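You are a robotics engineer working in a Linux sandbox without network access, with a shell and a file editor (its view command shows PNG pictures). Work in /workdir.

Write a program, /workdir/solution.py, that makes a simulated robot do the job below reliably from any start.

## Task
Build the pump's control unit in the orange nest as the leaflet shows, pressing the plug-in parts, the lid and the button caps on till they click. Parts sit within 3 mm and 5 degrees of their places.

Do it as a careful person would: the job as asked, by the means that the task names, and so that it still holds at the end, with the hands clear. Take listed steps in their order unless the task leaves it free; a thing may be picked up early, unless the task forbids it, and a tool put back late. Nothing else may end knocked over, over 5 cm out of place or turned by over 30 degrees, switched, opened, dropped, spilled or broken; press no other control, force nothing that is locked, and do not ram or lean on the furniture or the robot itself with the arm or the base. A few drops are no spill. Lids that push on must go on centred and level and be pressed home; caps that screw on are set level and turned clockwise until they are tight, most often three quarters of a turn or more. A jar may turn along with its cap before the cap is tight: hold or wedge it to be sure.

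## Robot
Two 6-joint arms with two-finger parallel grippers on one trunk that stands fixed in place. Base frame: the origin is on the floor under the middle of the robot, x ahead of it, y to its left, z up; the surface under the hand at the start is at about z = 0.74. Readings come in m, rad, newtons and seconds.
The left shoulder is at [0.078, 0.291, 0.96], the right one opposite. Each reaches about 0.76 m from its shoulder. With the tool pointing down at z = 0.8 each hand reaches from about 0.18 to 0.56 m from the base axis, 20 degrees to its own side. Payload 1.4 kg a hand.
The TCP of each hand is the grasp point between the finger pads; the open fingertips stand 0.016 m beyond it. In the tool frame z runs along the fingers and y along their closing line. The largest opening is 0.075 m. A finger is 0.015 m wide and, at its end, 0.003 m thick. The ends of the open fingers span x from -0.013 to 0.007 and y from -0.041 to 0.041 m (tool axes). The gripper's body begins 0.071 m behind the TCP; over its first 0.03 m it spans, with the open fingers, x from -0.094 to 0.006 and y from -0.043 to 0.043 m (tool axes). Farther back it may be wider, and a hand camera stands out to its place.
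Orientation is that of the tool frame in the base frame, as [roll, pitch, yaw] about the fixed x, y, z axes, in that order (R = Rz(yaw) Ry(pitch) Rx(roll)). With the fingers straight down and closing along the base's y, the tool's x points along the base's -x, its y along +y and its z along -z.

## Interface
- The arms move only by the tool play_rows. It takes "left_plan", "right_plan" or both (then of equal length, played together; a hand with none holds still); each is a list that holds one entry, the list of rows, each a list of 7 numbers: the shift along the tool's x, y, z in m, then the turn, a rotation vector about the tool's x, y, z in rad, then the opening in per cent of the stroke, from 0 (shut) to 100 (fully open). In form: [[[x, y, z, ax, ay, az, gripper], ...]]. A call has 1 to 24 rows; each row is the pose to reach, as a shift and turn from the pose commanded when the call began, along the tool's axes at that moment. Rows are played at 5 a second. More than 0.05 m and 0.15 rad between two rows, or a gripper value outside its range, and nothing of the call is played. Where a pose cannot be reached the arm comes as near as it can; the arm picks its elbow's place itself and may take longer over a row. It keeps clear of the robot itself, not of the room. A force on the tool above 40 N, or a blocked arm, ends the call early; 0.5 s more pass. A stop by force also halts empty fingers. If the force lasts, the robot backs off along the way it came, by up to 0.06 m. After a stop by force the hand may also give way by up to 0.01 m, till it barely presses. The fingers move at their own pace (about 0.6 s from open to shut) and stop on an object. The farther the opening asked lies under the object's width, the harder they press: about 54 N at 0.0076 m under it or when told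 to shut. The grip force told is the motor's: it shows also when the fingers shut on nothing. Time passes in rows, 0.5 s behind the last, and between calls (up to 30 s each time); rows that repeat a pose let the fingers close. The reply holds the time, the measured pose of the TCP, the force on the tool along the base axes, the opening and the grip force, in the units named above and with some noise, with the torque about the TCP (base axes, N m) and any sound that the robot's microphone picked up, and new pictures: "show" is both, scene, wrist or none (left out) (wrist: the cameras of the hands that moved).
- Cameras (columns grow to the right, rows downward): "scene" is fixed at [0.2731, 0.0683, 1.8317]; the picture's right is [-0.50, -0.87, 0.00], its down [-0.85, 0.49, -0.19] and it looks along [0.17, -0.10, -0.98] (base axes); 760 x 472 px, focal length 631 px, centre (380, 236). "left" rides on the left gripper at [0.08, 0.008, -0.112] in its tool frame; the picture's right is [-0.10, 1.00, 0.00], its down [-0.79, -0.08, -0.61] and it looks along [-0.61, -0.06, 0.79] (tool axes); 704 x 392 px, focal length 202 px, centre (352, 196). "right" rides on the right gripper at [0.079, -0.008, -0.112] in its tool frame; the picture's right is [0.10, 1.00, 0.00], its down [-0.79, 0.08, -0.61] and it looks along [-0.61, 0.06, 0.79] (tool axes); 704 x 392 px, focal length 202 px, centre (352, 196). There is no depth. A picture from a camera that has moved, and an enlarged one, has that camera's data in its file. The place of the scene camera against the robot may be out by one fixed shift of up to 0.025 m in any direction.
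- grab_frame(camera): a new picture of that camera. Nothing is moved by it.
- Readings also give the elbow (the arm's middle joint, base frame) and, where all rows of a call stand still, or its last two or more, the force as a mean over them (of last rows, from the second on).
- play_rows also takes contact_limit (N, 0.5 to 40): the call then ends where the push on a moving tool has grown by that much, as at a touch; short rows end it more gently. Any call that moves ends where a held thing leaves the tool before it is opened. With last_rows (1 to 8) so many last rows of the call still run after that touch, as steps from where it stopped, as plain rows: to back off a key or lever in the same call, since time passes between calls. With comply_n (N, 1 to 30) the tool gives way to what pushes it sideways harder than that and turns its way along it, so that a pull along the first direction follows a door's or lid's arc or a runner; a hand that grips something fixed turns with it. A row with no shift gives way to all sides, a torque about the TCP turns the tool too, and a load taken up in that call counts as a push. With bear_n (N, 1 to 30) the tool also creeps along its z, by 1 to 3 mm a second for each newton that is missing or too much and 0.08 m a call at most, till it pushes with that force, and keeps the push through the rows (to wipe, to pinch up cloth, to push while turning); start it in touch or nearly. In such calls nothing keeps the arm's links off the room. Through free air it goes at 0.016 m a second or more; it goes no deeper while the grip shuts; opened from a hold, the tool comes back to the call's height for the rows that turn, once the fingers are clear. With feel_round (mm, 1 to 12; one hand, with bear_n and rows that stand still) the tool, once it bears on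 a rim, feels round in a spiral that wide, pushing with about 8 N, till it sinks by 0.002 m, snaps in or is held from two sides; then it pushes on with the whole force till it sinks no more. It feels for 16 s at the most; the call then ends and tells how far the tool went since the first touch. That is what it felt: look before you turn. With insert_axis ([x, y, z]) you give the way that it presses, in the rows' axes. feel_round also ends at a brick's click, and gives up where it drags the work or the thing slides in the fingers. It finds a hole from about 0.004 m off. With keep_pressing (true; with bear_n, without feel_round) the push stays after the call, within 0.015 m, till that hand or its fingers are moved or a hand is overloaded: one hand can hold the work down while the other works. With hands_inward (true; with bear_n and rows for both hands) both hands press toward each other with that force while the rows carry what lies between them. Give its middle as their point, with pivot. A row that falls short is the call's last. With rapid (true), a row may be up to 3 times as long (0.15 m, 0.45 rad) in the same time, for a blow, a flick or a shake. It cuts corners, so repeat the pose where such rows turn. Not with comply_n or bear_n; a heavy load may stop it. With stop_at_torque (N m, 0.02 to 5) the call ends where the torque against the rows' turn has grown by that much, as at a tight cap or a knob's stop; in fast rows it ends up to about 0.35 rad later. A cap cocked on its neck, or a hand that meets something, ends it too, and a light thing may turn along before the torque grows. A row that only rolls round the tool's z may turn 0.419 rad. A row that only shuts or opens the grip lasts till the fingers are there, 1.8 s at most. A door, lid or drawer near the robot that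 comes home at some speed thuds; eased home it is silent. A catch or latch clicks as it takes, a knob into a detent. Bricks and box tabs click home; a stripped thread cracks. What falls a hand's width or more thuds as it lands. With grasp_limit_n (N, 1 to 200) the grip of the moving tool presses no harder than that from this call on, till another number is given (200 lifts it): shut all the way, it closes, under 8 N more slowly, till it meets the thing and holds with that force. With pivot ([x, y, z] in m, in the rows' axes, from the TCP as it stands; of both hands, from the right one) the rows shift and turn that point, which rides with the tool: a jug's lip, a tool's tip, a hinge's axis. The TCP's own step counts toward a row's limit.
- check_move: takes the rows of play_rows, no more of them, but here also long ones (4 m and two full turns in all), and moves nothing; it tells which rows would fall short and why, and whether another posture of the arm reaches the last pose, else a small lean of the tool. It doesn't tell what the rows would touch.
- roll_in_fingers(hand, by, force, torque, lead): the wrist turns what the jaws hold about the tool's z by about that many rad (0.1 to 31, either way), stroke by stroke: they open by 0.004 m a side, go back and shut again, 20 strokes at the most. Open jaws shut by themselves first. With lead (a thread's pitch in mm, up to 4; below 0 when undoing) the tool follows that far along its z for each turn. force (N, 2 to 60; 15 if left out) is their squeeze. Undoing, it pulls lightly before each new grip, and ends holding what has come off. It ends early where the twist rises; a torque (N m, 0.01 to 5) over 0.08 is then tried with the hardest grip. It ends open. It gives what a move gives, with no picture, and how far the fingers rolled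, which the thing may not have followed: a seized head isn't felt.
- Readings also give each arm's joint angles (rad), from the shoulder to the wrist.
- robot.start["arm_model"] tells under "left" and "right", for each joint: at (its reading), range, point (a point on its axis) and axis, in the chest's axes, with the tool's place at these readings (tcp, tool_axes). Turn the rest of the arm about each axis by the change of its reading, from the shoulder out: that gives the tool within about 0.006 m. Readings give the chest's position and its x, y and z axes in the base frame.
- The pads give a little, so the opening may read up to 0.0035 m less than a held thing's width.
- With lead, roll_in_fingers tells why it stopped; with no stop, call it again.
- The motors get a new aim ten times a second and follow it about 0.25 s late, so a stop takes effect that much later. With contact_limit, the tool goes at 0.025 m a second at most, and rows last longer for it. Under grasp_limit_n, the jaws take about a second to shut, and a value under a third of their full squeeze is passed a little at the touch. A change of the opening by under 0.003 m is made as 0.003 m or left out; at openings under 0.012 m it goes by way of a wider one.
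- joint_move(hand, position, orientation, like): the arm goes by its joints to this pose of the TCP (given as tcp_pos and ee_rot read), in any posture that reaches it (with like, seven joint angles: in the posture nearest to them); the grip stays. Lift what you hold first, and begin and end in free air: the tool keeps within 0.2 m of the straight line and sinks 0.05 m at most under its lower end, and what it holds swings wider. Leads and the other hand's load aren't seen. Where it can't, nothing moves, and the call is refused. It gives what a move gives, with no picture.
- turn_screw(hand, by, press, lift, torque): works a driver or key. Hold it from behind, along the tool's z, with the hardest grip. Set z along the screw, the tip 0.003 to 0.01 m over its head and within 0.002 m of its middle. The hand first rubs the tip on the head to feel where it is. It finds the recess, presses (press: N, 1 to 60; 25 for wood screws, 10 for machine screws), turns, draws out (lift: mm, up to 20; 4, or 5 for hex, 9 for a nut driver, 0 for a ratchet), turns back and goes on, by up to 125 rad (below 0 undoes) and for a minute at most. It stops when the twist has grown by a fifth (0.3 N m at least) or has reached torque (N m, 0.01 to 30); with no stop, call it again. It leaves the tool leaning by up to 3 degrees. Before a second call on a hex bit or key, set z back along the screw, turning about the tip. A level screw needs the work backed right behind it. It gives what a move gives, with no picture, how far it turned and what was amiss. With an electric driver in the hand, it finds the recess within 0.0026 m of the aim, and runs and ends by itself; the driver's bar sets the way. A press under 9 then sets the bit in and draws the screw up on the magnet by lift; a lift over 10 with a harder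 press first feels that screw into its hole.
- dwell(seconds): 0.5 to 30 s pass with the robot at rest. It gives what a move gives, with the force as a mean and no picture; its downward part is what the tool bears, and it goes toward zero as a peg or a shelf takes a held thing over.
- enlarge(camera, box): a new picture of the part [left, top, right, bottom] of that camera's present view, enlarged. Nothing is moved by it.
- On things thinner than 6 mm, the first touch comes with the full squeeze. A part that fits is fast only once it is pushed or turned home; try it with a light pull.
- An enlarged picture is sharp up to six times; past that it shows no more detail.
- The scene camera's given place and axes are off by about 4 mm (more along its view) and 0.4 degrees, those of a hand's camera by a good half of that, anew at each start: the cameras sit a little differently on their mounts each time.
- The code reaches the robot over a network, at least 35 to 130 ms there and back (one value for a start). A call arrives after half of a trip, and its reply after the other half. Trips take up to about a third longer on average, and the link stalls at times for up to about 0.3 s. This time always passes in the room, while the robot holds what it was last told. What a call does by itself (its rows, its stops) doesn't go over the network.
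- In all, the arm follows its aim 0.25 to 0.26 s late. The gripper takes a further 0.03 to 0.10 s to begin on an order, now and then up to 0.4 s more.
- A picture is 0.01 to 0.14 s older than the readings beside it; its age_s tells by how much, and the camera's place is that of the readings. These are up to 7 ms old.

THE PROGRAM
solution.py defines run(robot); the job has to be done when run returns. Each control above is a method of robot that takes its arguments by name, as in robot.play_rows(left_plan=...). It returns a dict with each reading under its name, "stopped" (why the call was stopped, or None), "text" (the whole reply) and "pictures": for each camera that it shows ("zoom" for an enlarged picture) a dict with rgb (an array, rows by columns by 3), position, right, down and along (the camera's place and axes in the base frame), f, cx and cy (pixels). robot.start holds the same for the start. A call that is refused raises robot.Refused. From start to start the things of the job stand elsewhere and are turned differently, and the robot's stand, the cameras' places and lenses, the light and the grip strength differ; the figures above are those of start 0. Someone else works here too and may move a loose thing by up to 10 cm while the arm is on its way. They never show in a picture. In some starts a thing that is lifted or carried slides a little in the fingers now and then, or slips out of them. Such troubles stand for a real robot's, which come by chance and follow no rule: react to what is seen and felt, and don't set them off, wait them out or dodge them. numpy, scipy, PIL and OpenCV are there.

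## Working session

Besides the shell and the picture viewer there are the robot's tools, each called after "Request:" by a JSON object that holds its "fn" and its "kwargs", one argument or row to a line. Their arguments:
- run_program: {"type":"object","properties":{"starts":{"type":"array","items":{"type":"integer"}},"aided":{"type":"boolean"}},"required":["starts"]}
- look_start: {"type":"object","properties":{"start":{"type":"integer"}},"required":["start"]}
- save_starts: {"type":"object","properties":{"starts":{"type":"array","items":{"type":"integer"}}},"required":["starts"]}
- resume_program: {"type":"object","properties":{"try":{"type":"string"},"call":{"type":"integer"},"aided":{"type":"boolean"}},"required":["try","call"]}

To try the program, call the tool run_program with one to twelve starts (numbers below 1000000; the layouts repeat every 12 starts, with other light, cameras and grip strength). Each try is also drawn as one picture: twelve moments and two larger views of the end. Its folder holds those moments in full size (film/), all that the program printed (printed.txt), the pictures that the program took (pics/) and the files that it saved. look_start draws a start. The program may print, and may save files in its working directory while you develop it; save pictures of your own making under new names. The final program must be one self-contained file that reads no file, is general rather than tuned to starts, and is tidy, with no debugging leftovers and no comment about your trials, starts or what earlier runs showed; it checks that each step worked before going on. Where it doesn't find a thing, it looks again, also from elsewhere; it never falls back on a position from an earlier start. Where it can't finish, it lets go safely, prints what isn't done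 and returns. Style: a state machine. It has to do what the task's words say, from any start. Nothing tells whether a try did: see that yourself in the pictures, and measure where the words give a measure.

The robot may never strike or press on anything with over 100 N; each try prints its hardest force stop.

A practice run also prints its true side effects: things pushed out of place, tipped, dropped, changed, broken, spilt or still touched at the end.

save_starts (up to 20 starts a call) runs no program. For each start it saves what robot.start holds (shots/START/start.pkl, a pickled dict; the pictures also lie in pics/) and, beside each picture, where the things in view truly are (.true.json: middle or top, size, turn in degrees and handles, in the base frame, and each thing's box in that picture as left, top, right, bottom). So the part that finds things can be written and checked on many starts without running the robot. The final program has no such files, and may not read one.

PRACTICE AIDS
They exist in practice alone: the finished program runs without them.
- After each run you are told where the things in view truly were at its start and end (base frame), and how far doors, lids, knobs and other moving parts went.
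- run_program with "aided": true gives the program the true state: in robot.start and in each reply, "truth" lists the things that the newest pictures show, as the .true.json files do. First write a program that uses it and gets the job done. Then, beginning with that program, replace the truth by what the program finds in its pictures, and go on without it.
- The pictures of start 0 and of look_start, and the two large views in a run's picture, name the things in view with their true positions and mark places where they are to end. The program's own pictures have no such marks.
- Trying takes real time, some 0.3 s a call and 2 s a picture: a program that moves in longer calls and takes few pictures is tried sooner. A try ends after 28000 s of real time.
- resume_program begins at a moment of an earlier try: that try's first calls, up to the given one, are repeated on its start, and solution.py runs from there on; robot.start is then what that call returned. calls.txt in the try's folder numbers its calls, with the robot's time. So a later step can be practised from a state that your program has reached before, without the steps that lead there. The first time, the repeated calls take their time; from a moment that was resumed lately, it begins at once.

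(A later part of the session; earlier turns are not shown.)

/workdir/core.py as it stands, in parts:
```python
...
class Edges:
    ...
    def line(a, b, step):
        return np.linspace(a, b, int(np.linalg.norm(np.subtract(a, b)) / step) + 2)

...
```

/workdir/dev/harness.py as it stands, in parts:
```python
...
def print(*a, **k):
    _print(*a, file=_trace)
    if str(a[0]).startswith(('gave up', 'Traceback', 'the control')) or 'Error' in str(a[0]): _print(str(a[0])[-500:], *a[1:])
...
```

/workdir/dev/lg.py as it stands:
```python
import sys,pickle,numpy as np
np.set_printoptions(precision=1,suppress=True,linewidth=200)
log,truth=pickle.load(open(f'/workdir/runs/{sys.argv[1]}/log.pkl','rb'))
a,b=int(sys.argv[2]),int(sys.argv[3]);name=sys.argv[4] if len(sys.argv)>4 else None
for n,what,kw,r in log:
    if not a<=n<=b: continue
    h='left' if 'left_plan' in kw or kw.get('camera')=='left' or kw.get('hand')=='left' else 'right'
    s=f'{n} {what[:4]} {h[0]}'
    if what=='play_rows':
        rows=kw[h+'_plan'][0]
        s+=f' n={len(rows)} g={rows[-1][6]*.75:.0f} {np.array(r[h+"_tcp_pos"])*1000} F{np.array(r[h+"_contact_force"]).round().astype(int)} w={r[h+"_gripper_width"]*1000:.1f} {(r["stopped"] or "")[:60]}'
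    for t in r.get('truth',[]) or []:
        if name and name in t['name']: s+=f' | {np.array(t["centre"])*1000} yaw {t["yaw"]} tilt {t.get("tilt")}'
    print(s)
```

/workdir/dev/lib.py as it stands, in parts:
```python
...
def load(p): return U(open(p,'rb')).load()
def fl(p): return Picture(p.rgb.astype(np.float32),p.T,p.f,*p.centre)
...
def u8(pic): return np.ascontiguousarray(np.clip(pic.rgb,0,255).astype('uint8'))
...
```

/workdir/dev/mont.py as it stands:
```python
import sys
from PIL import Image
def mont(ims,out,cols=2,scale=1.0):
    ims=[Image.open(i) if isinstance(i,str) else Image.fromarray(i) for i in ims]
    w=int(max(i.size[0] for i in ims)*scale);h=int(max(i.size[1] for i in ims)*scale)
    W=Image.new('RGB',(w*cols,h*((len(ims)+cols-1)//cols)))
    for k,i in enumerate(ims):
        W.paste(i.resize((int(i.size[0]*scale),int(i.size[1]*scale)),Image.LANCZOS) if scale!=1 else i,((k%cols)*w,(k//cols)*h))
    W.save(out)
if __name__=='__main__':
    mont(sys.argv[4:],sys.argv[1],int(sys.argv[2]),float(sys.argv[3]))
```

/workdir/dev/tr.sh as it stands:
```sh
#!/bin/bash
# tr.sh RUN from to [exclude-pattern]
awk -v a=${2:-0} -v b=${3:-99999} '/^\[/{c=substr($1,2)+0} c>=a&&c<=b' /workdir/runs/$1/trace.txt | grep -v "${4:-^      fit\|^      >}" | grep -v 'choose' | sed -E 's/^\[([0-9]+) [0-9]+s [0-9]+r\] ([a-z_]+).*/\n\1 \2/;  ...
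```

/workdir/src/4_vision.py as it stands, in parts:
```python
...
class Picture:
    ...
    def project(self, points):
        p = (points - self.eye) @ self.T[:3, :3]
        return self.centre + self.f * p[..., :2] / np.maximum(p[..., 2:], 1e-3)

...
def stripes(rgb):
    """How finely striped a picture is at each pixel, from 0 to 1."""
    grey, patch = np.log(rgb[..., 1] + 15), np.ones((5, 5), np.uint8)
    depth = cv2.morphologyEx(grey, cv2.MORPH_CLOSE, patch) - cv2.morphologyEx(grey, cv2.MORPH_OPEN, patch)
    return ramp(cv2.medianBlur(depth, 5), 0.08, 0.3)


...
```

```bash
cd /workdir; W=200 dev/tr.sh 022_start14 100 215; python3 dev/lg.py 022_start14 114 120 case;  python3 dev/lg.py 022_start14 172 179 sink; ls runs | sed 's/_start/ /' | awk '{a[$1]=a[$1]" "$2} END {for (k in a) print k, a[k]}' | sort | tail -14
```

```text
|101 press, 105 check|case: check [-0.5 -0.5 0.5] [0.1 0.0 0.0] 0.7
107 plan; left w=60 [598 140 760] tilt 30 q [-19 67 52 40 20 42] -> bench up=1.0 [362 300 760] tilt 30 q [1 19 145 -12 -1 0]
107 pick, 116 carry|move interrupted: stopped in row 9 (left hand): the held thing left the tool
118 recover, 119 lost, 121 look, 124 look, 127 look, 130 look, 130 survey, 143 look, 145 look, 147 look_for_top, 149 look, 151 look, 153 look, 155 look, 157 look, 159 look, 161 look, 163 plan; left w=
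163 pick, 175 carry|move interrupted: stopped in row 13 (left hand): the held thing left the tool
177 recover, 177 carry, 179 recover, 180 lost, 182 look, 184 plan; left w=60 [388 285 756] tilt 50 q [15 33 128 12 -50 -77] -> bench up=1.0 [365 292 764] tilt -40 q [-28 37 135 8 39 -92]
184 pick, 192 carry, 195 set_down, 202 plan; left w=60 [368 300 778] tilt -5 q [9 34 112 40 -5 52] -> SEAT [521 51 790] tilt -5 q [-22 63 53 64 -5 113]
202 pick, 211 carry, 214 align; off [-7.3 -12.6 0.6] [-4.8 2.7 -0.0] gap 47.6; off [0.8 -0.0 0.] [-0.5 0.1 -0.2] gap 7.3; off [0.3 0.5 -0.] [0.1 0.2 0.2] gap 3.7|
114 play l n=7 g=75 [598.9 141.  758.2] F[ 1 -1  1] w=75.0  | [519.   0. 758.] yaw -90.0 tilt 0
115 play l n=4 g=0 [598.9 141.2 757.9] F[ 0  0 -1] w=59.2  | [519.   0. 758.] yaw -90.0 tilt 0
116 play l n=7 g=0 [594.7 143.2 770.4] F[ 1  0 -1] w=59.2  | [519.   0. 758.] yaw -90.0 tilt 0
117 play l n=8 g=0 [592.4 144.3 822.5] F[0 1 0] w=59.2  | [519.   0. 758.] yaw -90.0 tilt 0
118 play l n=11 g=0 [381.1 295.4 826.1] F[1 0 0] w=0.0 stopped in row 9 (left hand): the held thing left the tool;  | [519.   0. 758.] yaw -90.0 tilt 0
119 play l n=4 g=9 [380.9 295.2 825.9] F[0 0 0] w=10.0  | [519.   0. 758.] yaw -90.0 tilt 0
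120 play l n=18 g=75 [345.  323.3 967.1] F[ 0  0 -1] w=75.0  | [519.   0. 758.] yaw -90.0 tilt 0
172 play l n=7 g=75 [295.6 255.5 761.9] F[0 0 0] w=75.0  | [299. 258. 747.] yaw 8.0 tilt 90
173 play l n=7 g=75 [293.9 256.5 760.3] F[0 0 1] w=75.0  | [299. 258. 747.] yaw 8.0 tilt 90
174 play l n=4 g=0 [293.8 256.6 759.9] F[-1  0  0] w=58.9  | [299. 257. 747.] yaw 167.0 tilt 90
175 play l n=6 g=0 [293.6 257.2 779.8] F[ 0 -1 -1] w=58.9  | [299. 257. 767.] yaw 172.0 tilt 90
176 play l n=7 g=0 [294.4 256.9 829.2] F[0 0 0] w=58.9  | [300. 257. 816.] yaw 172.0 tilt 91
177 play l n=13 g=0 [367.3 303.8 826.9] F[-2  0  0] w=16.8 stopped in row 13 (left hand): the held thing left the tool; | [392. 277. 747.] yaw -176.0 tilt 90
178 play l n=4 g=0 [366.5 304.6 827.1] F[ 0  0 -1] w=0.0  | [392. 277. 747.] yaw -161.0 tilt 90
179 enla l | [392. 277. 747.] yaw -161.0 tilt 90
010  3 4
011  3
012  3 4
013  0 1 10 11 2 3 4 5 6 7 8 9
014  3 5
015  3
016  3
017  3
018  3 4
019  12 13 14 15 16 17 18 19 20 21 22 23
020  17
021  17
022  14 15 18 20
023  20
```

```bash
cd /workdir; cat > dev/tm.py <<'E'
# tm.py RUN...: sim time and count by state
import sys,re,collections,glob
tot=collections.defaultdict(lambda:[0,0,0,0])
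runs=[d for p in sys.argv[1:] for d in sorted(glob.glob(f'/workdir/runs/{p}*'))]
for d in runs:
    rows=[re.match(r'\[(\d+) (\d+)s (\d+)r\] (\w+)',l) for l in open(d+'/trace.txt')]
    rows=[(int(m[1]),int(m[2]),int(m[3]),m[4]) for m in rows if m]
    for a,b in zip(rows,rows[1:]):
        t=tot[a[3]];t[0]+=1;t[1]+=b[0]-a[0];t[2]+=b[1]-a[1];t[3]+=b[2]-a[2]
n=len(runs)
for k,(c,calls,s,r) in sorted(tot.items(),key=lambda x:-x[1][2]):
    if s: print(f'{k:12s} n/run {c/n:5.1f}  each: calls {calls/c:5.1f} sim {s/c:5.1f} real {r/c:5.1f}   sim/run {s/n:.0f}')
E
python3 dev/tm.py 022_start20 022_start14; sed -n 1,81p src/1_geo.py | grep -n "^def \|^[A-Z]" ; grep -n "^def \|^class \|    def \|^[A-Z]" src/2_solid.py; sed -n '/^LOOKS/,/^SIDES/p' src/2_solid.py
```

```text
align        n/run  24.0  each: calls  28.8 sim  52.4 real  76.7   sim/run 1257
pick         n/run  31.5  each: calls  11.7 sim  24.1 real  20.8   sim/run 759
set_down     n/run  17.5  each: calls   9.1 sim  17.9 real  18.8   sim/run 312
insert       n/run  23.0  each: calls   4.5 sim   8.1 real  13.2   sim/run 186
carry        n/run  30.5  each: calls   2.4 sim   5.0 real   6.6   sim/run 154
look         n/run  31.0  each: calls   2.3 sim   4.4 real   5.1   sim/run 136
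calibrate    n/run   1.0  each: calls  53.5 sim 120.5 real 111.5   sim/run 120
press        n/run   5.5  each: calls   4.9 sim  10.8 real  13.7   sim/run 60
push_home    n/run   1.0  each: calls  26.5 sim  59.5 real  63.5   sim/run 60
survey       n/run   2.5  each: calls  13.4 sim  22.8 real  25.8   sim/run 57
put_aside    n/run   7.0  each: calls   1.8 sim   4.8 real   6.6   sim/run 34
look_for_top n/run   3.5  each: calls   3.1 sim   7.1 real   6.4   sim/run 25
lost         n/run   4.0  each: calls   2.1 sim   2.8 real   4.0   sim/run 11
check        n/run   6.5  each: calls   2.0 sim   1.7 real   2.4   sim/run 11
prepare      n/run   1.0  each: calls   2.0 sim   3.0 real   2.0   sim/run 3
fetch        n/run   8.0  each: calls   0.1 sim   0.4 real   0.9   sim/run 3
recover      n/run   2.0  each: calls   0.8 sim   1.5 real   1.0   sim/run 3
3:The hand cameras find every part by fitting a model of its edges. Each arm first calibrates
18:MM = 0.001
19:DEG = math.pi / 180
20:BENCH = 0.74
21:UP = np.array([0, 0, 1.0])
26:def rot(axis, angle):
35:def pose(R=None, p=(0, 0, 0)):
43:def inv(T):
47:def apply(T, points):
51:def from_twist(v):
56:def to_twist(T):
60:def gap(T, goal, point):
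65:def shifted(T, by):
71:def turned(T, rotvec, about):
76:def unit(v):
80:def ramp(x, zero, one):
6:LOOKS = {
22:COLOURS = list(LOOKS)
23:TOPS, SIDES = np.array(list(LOOKS.values()), float).transpose(1, 0, 2)
26:class Solid:
29:    def __init__(self, colour, corners, normals, offsets, hole, bevel):
35:    def distance(self, points):
42:    def span(self, origin, rays):
51:class Block(Solid):
55:    def __init__(self, colour, x, y, z, hole=None, bevel=0.0, flare=0.0):
64:    def outline(self, eye, step):
82:class Drum(Solid):
85:    def __init__(self, colour, centre, radius, z, hole=None, bevel=0.0, flare=0.0):
94:    def outline(self, eye, step):
118:def cast(bodies, eye, rays):
143:def corners_of(solids):
147:def frame(colour, centre, inner, z, wall, chamfer=(0, 0)):
149:    def piece(grow, z, **more):
159:def pin(colour, centre, radius, z, chamfer):
LOOKS = {
    'bench': ((150, 125, 88), (150, 125, 88)),
    'hidden': ((50, 50, 50), (50, 50, 50)),
    'finger': ((50, 48, 44), (50, 48, 44)),
    'black': ((80, 80, 80), (28, 27, 24)),
    'white': ((240, 240, 225), (165, 155, 130)),
    'metal': ((190, 190, 190), (110, 90, 65)),
    'mirror': ((190, 190, 190), (110, 90, 65)),
    'orange': ((245, 140, 70), (165, 75, 25)),
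    'green': ((30, 130, 65), (15, 55, 25)),
    'yellow': ((220, 180, 30), (150, 115, 15)),
    'red': ((210, 40, 35), (130, 25, 15)),
    'brown': ((130, 85, 68), (65, 35, 18)),
    'navy': ((30, 55, 150), (22, 32, 85)),
    'blue': ((85, 175, 210), (45, 105, 120)),
}
COLOURS = list(LOOKS)
TOPS, SIDES = np.array(list(LOOKS.values()), float).transpose(1, 0, 2)


class Solid:
    """A convex piece of a part, bounded by planes, less an optional convex hole."""

    def __init__(self, colour, corners, normals, offsets, hole, bevel):
        self.colour, self.hole, self.bevel = colour, hole, bevel * MM
        scale = np.linalg.norm(normals, axis=1)
        self.normals, self.offsets = normals / scale[:, None], offsets / scale
        self.corners, self.lo, self.hi = corners, corners.min(0), corners.max(0)

    def distance(self, points):
        """About how far outside it points are."""
        outside = (points @ self.normals.T - self.offsets).max(-1)
        if self.hole:
            outside = np.maximum(outside, (self.hole.offsets - points @ self.hole.normals.T)[..., 2:].min(-1))
        return outside

    def span(self, origin, rays):
        """Where rays enter and leave, and the normals facing them there."""
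        rate = rays @ self.normals.T
        rate = np.where(np.abs(rate) < 1e-9, 1e-9, rate)
        t = (self.offsets - self.normals @ origin) / rate
        enter, leave = np.where(rate < 0, t, -np.inf), np.where(rate > 0, t, np.inf)
        return enter.max(1), leave.min(1), self.normals[enter.argmax(1)], -self.normals[leave.argmin(1)]


class Block(Solid):
    """A box given in mm. With flare its sides lean out by that much towards the top
    (one number, or four for -x, +x, -y, +y)."""

    def __init__(self, colour, x, y, z, hole=None, bevel=0.0, flare=0.0):
        a, b, c, d = np.ones(4) * flare
        height = z[1] - z[0]
        corners = np.array([(x[i] + k * (-a, b)[i], y[j] + k * (-c, d)[j], z[k])
                            for k in (0, 1) for i, j in ((0, 0), (1, 0), (1, 1), (0, 1))]) * MM
        normals = np.array([(0, 0, -1), (0, 0, 1), (0, -height, -c), (height, 0, -b), (0, height, -d), (-height, 0, -a)],
                           float)
        super().__init__(colour, corners, normals, (normals * corners[[0, 4, 0, 1, 2, 3]]).sum(1), hole, bevel)

    def outline(self, eye, step):
        """Points on the edges, with their directions."""
        points, tangents = [], []
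        for k in range(4):
            after = (k + 1) % 4
            for i, j, faces in ((k, after, [0, k + 2]), (k + 4, after + 4, [1, k + 2]),
                                (after, after + 4, [k + 2, after + 2])):
                start, run = self.corners[i], self.corners[j] - self.corners[i]
                count = int(math.sqrt(run @ run) / step + 0.5)
                if self.bevel:
                    a, b = self.normals[faces] @ (eye - start)
                    m = unit(np.abs([b, a]) if a * b < 0 else np.ones(2))
                    start = start + self.bevel * (m - 1) @ self.normals[faces]
                points.append(start + np.outer((np.arange(count) + 0.5) / max(count, 1), run))
                tangents.append(np.tile(unit(run), (count, 1)))
        return points, tangents


class Drum(Solid):
    """A cylinder along z, given in mm. With flare its radius grows by that much towards the top."""

    def __init__(self, colour, centre, radius, z, hole=None, bevel=0.0, flare=0.0):
        self.centre, self.radii = np.array(centre, float) * MM, np.array([radius, radius + flare]) * MM
        angle = np.arange(20) * math.pi / 10
        out = np.c_[np.cos(angle), np.sin(angle)]
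        corners = np.concatenate([np.c_[self.centre + r * out, np.full(20, h * MM)] for r, h in zip(self.radii, z)])
        normals = np.r_[[(0, 0, -1), (0, 0, 1)], np.c_[out, np.full(20, -flare / (z[1] - z[0]))]]
        offsets = (normals * corners[np.r_[0, 20, 0:20]]).sum(1) - np.r_[0, 0, np.full(20, 0.006 * radius * MM)]
        super().__init__(colour, corners, normals, offsets, hole, bevel)

    def outline(self, eye, step):
        """Points on the rims and on the two contour lines, with their directions."""
        points, tangents = [], []
        o = eye[:2] - self.centre
        for radius, z, up in zip(self.radii, (self.lo[2], self.hi[2]), (-1, 1)):
            count = max(8, int(2 * math.pi * radius / step))
            angle = 2 * math.pi * (np.arange(count) + 0.5) / count
            out = np.c_[np.cos(angle), np.sin(angle)]
            a, b = out @ o - radius, np.full(count, up * (eye[2] - z))
            inset = self.bevel * (unit(np.where((a * b < 0)[:, None], np.abs(np.c_[b, a]), 1.0)) - 1)
            points.append(np.c_[self.centre + out * (radius + inset[:, :1]), z + up * inset[:, 1]])
            tangents.append(np.c_[-out[:, 1], out[:, 0], np.zeros(count)])
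        height = self.hi[2] - self.lo[2]
        count = int(height / step + 0.5)
        if np.hypot(*o) > radius == self.radii[0] and count:
            z = self.lo[2] + height * (np.arange(count) + 0.5) / count
            for side in (-1, 1):
                angle = math.atan2(o[1], o[0]) + side * math.acos(radius / np.hypot(*o))
                xy = self.centre + radius * np.array([math.cos(angle), math.sin(angle)])
                points.append(np.c_[np.tile(xy, (count, 1)), z])
                tangents.append(np.tile([0, 0, 1.0], (count, 1)))
        return points, tangents


def cast(bodies, eye, rays):
    """First hits of rays on bodies (pairs of solids and pose): range, normal and colour."""
    reach = np.full(len(rays), np.inf)
    normal = np.zeros((len(rays), 3))
    colour = np.full(len(rays), COLOURS.index('bench'))
    for solids, T in bodies:
        R = T[:3, :3]
        origin, local = (eye - T[:3, 3]) @ R, rays @ R
        for solid in solids:
            middle = (solid.lo + solid.hi) / 2 - origin
            aside = middle @ middle - (local @ middle) ** 2
            near = np.flatnonzero(aside < ((solid.hi - solid.lo) ** 2).sum() / 4)
            if not len(near):
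                continue
            t0, t1, n, _ = solid.span(origin, local[near])
            if solid.hole:
                h0, h1, _, m = solid.hole.span(origin, local[near])
                inside = (h0 <= t0 + 1e-7) & (t0 < h1)
                t0, n = np.where(inside, h1, t0), np.where(inside[:, None], m, n)
            hit = (t0 < t1 - 1e-7) & (t0 > 0) & (t0 < reach[near])
            near = near[hit]
            reach[near], normal[near], colour[near] = t0[hit], n[hit] @ R.T, COLOURS.index(solid.colour)
    return reach, normal, colour


def corners_of(solids):
    return np.concatenate([solid.corners for solid in solids])


def frame(colour, centre, inner, z, wall, chamfer=(0, 0)):
    """A rim round a rectangular (two half widths) or round (one radius) opening with a lead-in."""
    def piece(grow, z, **more):
        if len(inner) == 1:
            return Drum(colour, centre, inner[0] + grow, z, **more)
        return Block(colour, *[(c - r - grow, c + r + grow) for c, r in zip(centre, inner)], z, **more)

    low, high = (z[0], z[1] - chamfer[1]), (z[1] - chamfer[1], z[1])
    lead_in = [piece(wall, high, hole=piece(0, high, flare=chamfer[0]))] if chamfer[1] else []
    return [piece(wall, low, hole=piece(0, low))] + lead_in


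def pin(colour, centre, radius, z, chamfer):
    neck = z[1] - chamfer[1]
    return [Drum(colour, centre, radius, (z[0], neck)), Drum(colour, centre, radius, (neck, z[1]), flare=-chamfer[0])]
```

```bash
cd /workdir; cat > dev/al.py <<'E'
# al.py RUN: calls per align, with each shot's off and the number of moves before it
import sys,re,pickle,glob
for d in sorted(glob.glob(f'/workdir/runs/{sys.argv[1]}*')):
    out=None;n=0
    for l in open(d+'/trace.txt'):
        m=re.match(r'\[(\d+) .*\] (\w+) (.*)',l)
        if m:
            if out: print(out,'->',int(m[1])-c0); n+=1
            out=None
            if m[2]=='align' and n<int(sys.argv[2]): out=f'{d[-2:]} {m[3][:5]}';c0=last=int(m[1])
        elif out and l.startswith('      fit'): pass
        elif out and l.startswith('   off'):
            v=[float(x) for x in re.findall(r'-?\d+\.\d*',l)]
            out+=f' | {v[0]:.1f},{v[1]:.1f} t{(v[3]**2+v[4]**2)**.5:.1f} y{v[5]:.1f} g{v[6]:.0f}'
E
python3 dev/al.py 022 7 | cut -c1-200
```

```text
14 case | -12.5,-14.1 t6.2 y0.3 g49 | -0.7,-0.9 t0.3 y-0.1 g4 -> 8
14 heat  | -7.3,-12.6 t5.5 y-0.1 g48 | 0.8,-0.0 t0.6 y-0.2 g7 | 0.4,0.5 t0.3 y0.2 g4 -> 22
14 board | -8.1,-9.3 t4.2 y0.1 g44 | -1.1,0.5 t0.3 y0.2 g6 | 0.5,-0.1 t0.3 y-0.0 g6 -> 8
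14 capac | 6.5,-12.6 t4.0 y-0.1 g46 | 0.7,-3.3 t1.1 y-0.0 g3 | 1.7,-2.5 t0.6 y-0.0 g2 | -2.1,-0.7 t0.4 y-0.0 g7 | 0.3,1.3 t0.5 y-0.0 g5 | -1.1,0.4 t0.4 y-0.0 g5 -> 55
14 capac | 0.6,-3.3 t1.1 y-0.0 g8 | 2.3,1.4 t0.5 y-0.0 g7 | -0.1,0.1 t0.1 y-0.0 g6 -> 22
14 capac | 0.2,-3.5 t1.5 y-0.0 g10 | 1.9,0.6 t0.4 y-0.0 g7 | 0.8,0.2 t0.2 y-0.0 g4 | 0.1,0.4 t0.4 y-0.0 g7 -> 20
14 capac | -1.3,-6.9 t2.0 y-0.0 g8 | 0.8,0.1 t0.4 y-0.0 g4 | -1.1,0.8 t0.7 y-0.0 g7 | -0.3,0.2 t0.5 y-0.0 g6 -> 18
15 case | -8.5,-18.8 t6.7 y0.1 g48 | -0.6,-1.4 t0.3 y0.1 g3 | -0.4,0.0 t0.1 y0.1 g4 -> 6
15 case | -8.1,-18.1 t8.1 y0.2 g41 | -1.5,-3.9 t0.2 y0.1 g3 | 1.0,2.2 t1.7 y-0.1 g2 | -1.5,0.5 t0.3 y0.1 g5 -> 23
15 heat  | -6.3,-15.9 t6.4 y0.6 g47 | -0.4,-1.0 t0.5 y-0.4 g5 | -0.4,0.3 t0.5 y0.2 g6 -> 12
15 board | -8.3,-15.4 t5.5 y0.2 g42 | -0.4,0.2 t0.4 y0.1 g5 -> 13
15 capac | -6.4,14.7 t5.0 y0.0 g44 | -0.4,1.2 t0.4 y0.0 g3 | -0.1,0.3 t0.2 y0.0 g5 -> 14
15 capac | -0.8,5.3 t1.5 y0.0 g4 | 1.1,1.1 t0.2 y0.0 g4 | 0.3,-0.1 t0.1 y0.0 g4 -> 21
15 capac | 0.1,5.7 t1.8 y0.0 g4 | 0.3,1.2 t0.2 y0.0 g3 | -0.0,-0.6 t0.1 y0.0 g4 -> 14
18 case | 8.0,-13.9 t6.6 y-0.2 g49 | 0.9,-2.5 t0.7 y-0.1 g2 | 0.4,0.1 t0.4 y-0.1 g7 -> 24
18 heat  | -9.4,10.7 t4.8 y-0.8 g36 | 1.1,-0.9 t0.6 y-0.1 g5 | 0.1,-1.0 t0.4 y-0.1 g6 | 0.7,-0.4 t0.5 y-0.1 g6 -> 27
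18 board | 7.6,-13.4 t4.7 y-0.1 g37 | 0.5,0.7 t0.2 y-0.2 g7 -> 11
18 capac | -2.3,-13.6 t5.1 y-0.0 g44 | 0.6,-0.1 t0.5 y-0.0 g6 | -0.3,0.3 t0.6 y-0.0 g5 -> 7
18 capac | -0.4,-3.8 t0.6 y-0.0 g4 | -1.6,0.0 t0.3 y-0.0 g6 | 1.0,0.2 t0.7 y0.0 g5 | 1.2,0.1 t0.8 y0.0 g4 | -0.8,0.7 t0.5 y-0.0 g5 | -0.5,0.0 t0.3 y-0.0 g5 -> 30
18 capac | -0.7,-6.2 t1.1 y-0.0 g4 | -0.6,0.3 t0.2 y-0.0 g6 | -0.3,0.7 t0.3 y-0.0 g5 -> 7
18 capac | -0.8,-6.6 t1.8 y0.0 g4 | -1.2,-0.2 t1.0 y-0.0 g7 | 0.0,0.7 t0.6 y0.0 g4 | -0.1,0.3 t0.3 y-0.0 g4 -> 32
20 case | -7.5,-18.6 t6.5 y-0.1 g41 | 0.1,-0.1 t2.0 y0.1 g1 -> 8
20 heat  | 3.6,14.0 t4.8 y0.5 g45 | 4.0,31.8 t30.1 y0.7 g10 | -6.1,-18.6 t1.8 y-1.3 g3 | -0.6,-1.3 t0.4 y0.1 g6 | -0.1,-0.2 t0.4 y0.2 g5 -> 38
20 board | -6.9,-11.5 t5.8 y0.3 g44 | -0.1,0.3 t0.3 y0.1 g5 -> 6
20 capac | -2.3,-11.8 t3.4 y0.0 g38 | 2.2,-0.1 t3.5 y0.0 g3 | 0.9,-0.5 t0.5 y-0.0 g4 | 2.4,-0.9 t0.5 y-0.0 g5 | 0.6,0.1 t0.4 y0.0 g6 -> 36
20 relay | -5.3,-13.2 t4.8 y0.8 g47 | 0.1,0.1 t0.3 y0.0 g4 -> 7
20 relay | -1.7,-4.0 t1.3 y0.3 g7 | 0.8,-0.3 t0.2 y-0.7 g7 | 2.5,2.5 t1.2 y-0.3 g8 | 0.3,-0.3 t1.1 y0.2 g5 -> 34
20 relay | -0.9,-4.0 t3.5 y0.1 g11 | 1.5,-0.3 t1.7 y0.1 g5 | 1.5,-0.9 t0.3 y0.1 g5 | -0.6,0.3 t1.1 y0.0 g6 -> 38
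```

```bash
cd /workdir; ls runs/022_start14/wide_01[12]*; cat dev/lib.py | head -60; python3 dev/lg.py 022_start14 117 122 sink; sed -n '/\] lost heat/,+14p' runs/022_start14/trace.txt | head -16 | cut -c1-150
```

```text
runs/022_start14/wide_0121.pkl
runs/022_start14/wide_0124.pkl
runs/022_start14/wide_0127.pkl
import sys,pickle,glob,os
sys.path.insert(0,'/workdir');sys.path.insert(0,'/workdir/dev')
import core
from core import *
from mont import mont
np.set_printoptions(precision=2,suppress=True,linewidth=200)
class U(pickle.Unpickler):
    def persistent_load(self,k): return getattr(core,k)
    def find_class(self,m,n):
        o=getattr(core,n,None)
        return o if isinstance(o,type) and o.__module__=='core' else super().find_class(m,n)
def load(p): return U(open(p,'rb')).load()
def fl(p): return Picture(p.rgb.astype(np.float32),p.T,p.f,*p.centre)
def rundir(r): return glob.glob(f'/workdir/runs/{r}*')[0] if '_' not in r else '/workdir/runs/'+r
def fitfile(r,c): return glob.glob(f'{rundir(r)}/fit_{int(c):04d}_*.pkl')[0]
def draw(im,pic,group,T,others,col=(0,255,0),n=110):
    e=Edges(group,T,pic,others,measure(group)[1]/n)
    for u in e.uv: cv2.circle(im,(int(u[0]*8-4),int(u[1]*8-4)),6,col,-1,cv2.LINE_AA,3)
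    return im
def u8(pic): return np.ascontiguousarray(np.clip(pic.rgb,0,255).astype('uint8'))
def overlay(path,raw=False):
    pic,fs=load(path);im=u8(pic);best={}
    for f in fs:
        k=(f[7],f[0][-1][0][0].colour)
        if k not in best or f[6][1]>=best[k][6][1]: best[k]=f
    txt=os.path.basename(path)[4:-4]
    for (k,f),c in zip(best.items(),[(0,255,0),(255,0,255),(0,255,255),(255,255,0)]*3):
        if not raw: draw(im,pic,f[0],f[6][0],f[2],c)
        txt+=f' {k[0]}={f[6][1]:.2f}'
    cv2.putText(im,txt,(4,14),0,0.45,(255,255,255),1,cv2.LINE_AA)
    return im
if __name__=='__main__':
    # lib.py RUN CALL[r] ...
    ims=[]
    r=sys.argv[1]
    for a in sys.argv[2:]:
        if '_' in a: r=a;continue
        if a[0]=='w': ims.append(u8(load(f'{rundir(r)}/wide_{int(a[1:]):04d}.pkl')[0]))
        else: ims.append(overlay(fitfile(r,a.rstrip('r')),a.endswith('r')))
    mont(ims,'/workdir/v/o.png',2 if len(ims)<=6 else 3,1.0 if len(ims)<=6 else 0.8)
117 play l n=8 g=0 [592.4 144.3 822.5] F[0 1 0] w=59.2  | [596. 145. 819.] yaw 25.0 tilt 2
118 play l n=11 g=0 [381.1 295.4 826.1] F[1 0 0] w=0.0 stopped in row 9 (left hand): the held thing left the tool;  | [297. 258. 754.] yaw 8.0 tilt 85
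119 play l n=4 g=9 [380.9 295.2 825.9] F[0 0 0] w=10.0  | [299. 258. 747.] yaw 8.0 tilt 90
120 play l n=18 g=75 [345.  323.3 967.1] F[ 0  0 -1] w=75.0  | [299. 258. 747.] yaw 8.0 tilt 90
121 grab l | [299. 258. 747.] yaw 8.0 tilt 90
122 play l n=14 g=75 [648.2 226.1 841.5] F[-2  0  0] w=75.0  | [299. 258. 747.] yaw 8.0 tilt 90
[119 256s 246r] lost heat sink
[121 260s 250r] choose heat sink
[121 260s 250r] look heat sink
      fit 123 recognise/mirror=0.19
[124 264s 261r] choose heat sink
[124 264s 261r] look heat sink
      fit 126 recognise/mirror=0.12
[127 271s 273r] choose heat sink
[127 271s 273r] look heat sink
      fit 129 recognise/mirror=0.16
[130 280s 285r] choose heat sink
[130 280s 285r] look heat sink
[130 280s 285r] survey heat sink
      fit 134 recognise/blue=0.61
      fit 132 recognise/green=0.66
[180 390s 398r] lost heat sink
```

```bash
cd /workdir/dev; python3 - <<'E'
from lib import *
p,f=load('/workdir/runs/022_start14/wide_0121.pkl')
im=u8(p);u=p.project(np.array([.299,.258,.747]));print(u,p.eye)
cv2.circle(im,tuple(u.astype(int)),30,(255,0,255),1)
cv2.line(im,(0,243),(704,243),(0,255,0),1)
s=(stripes(fl(p).rgb)*255).astype('uint8')
mont([im,np.dstack([s]*3)],'/workdir/v/o.png',2,1.0)
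E
```

```text
[411.67  92.79] [0.33 0.27 1.09]
```

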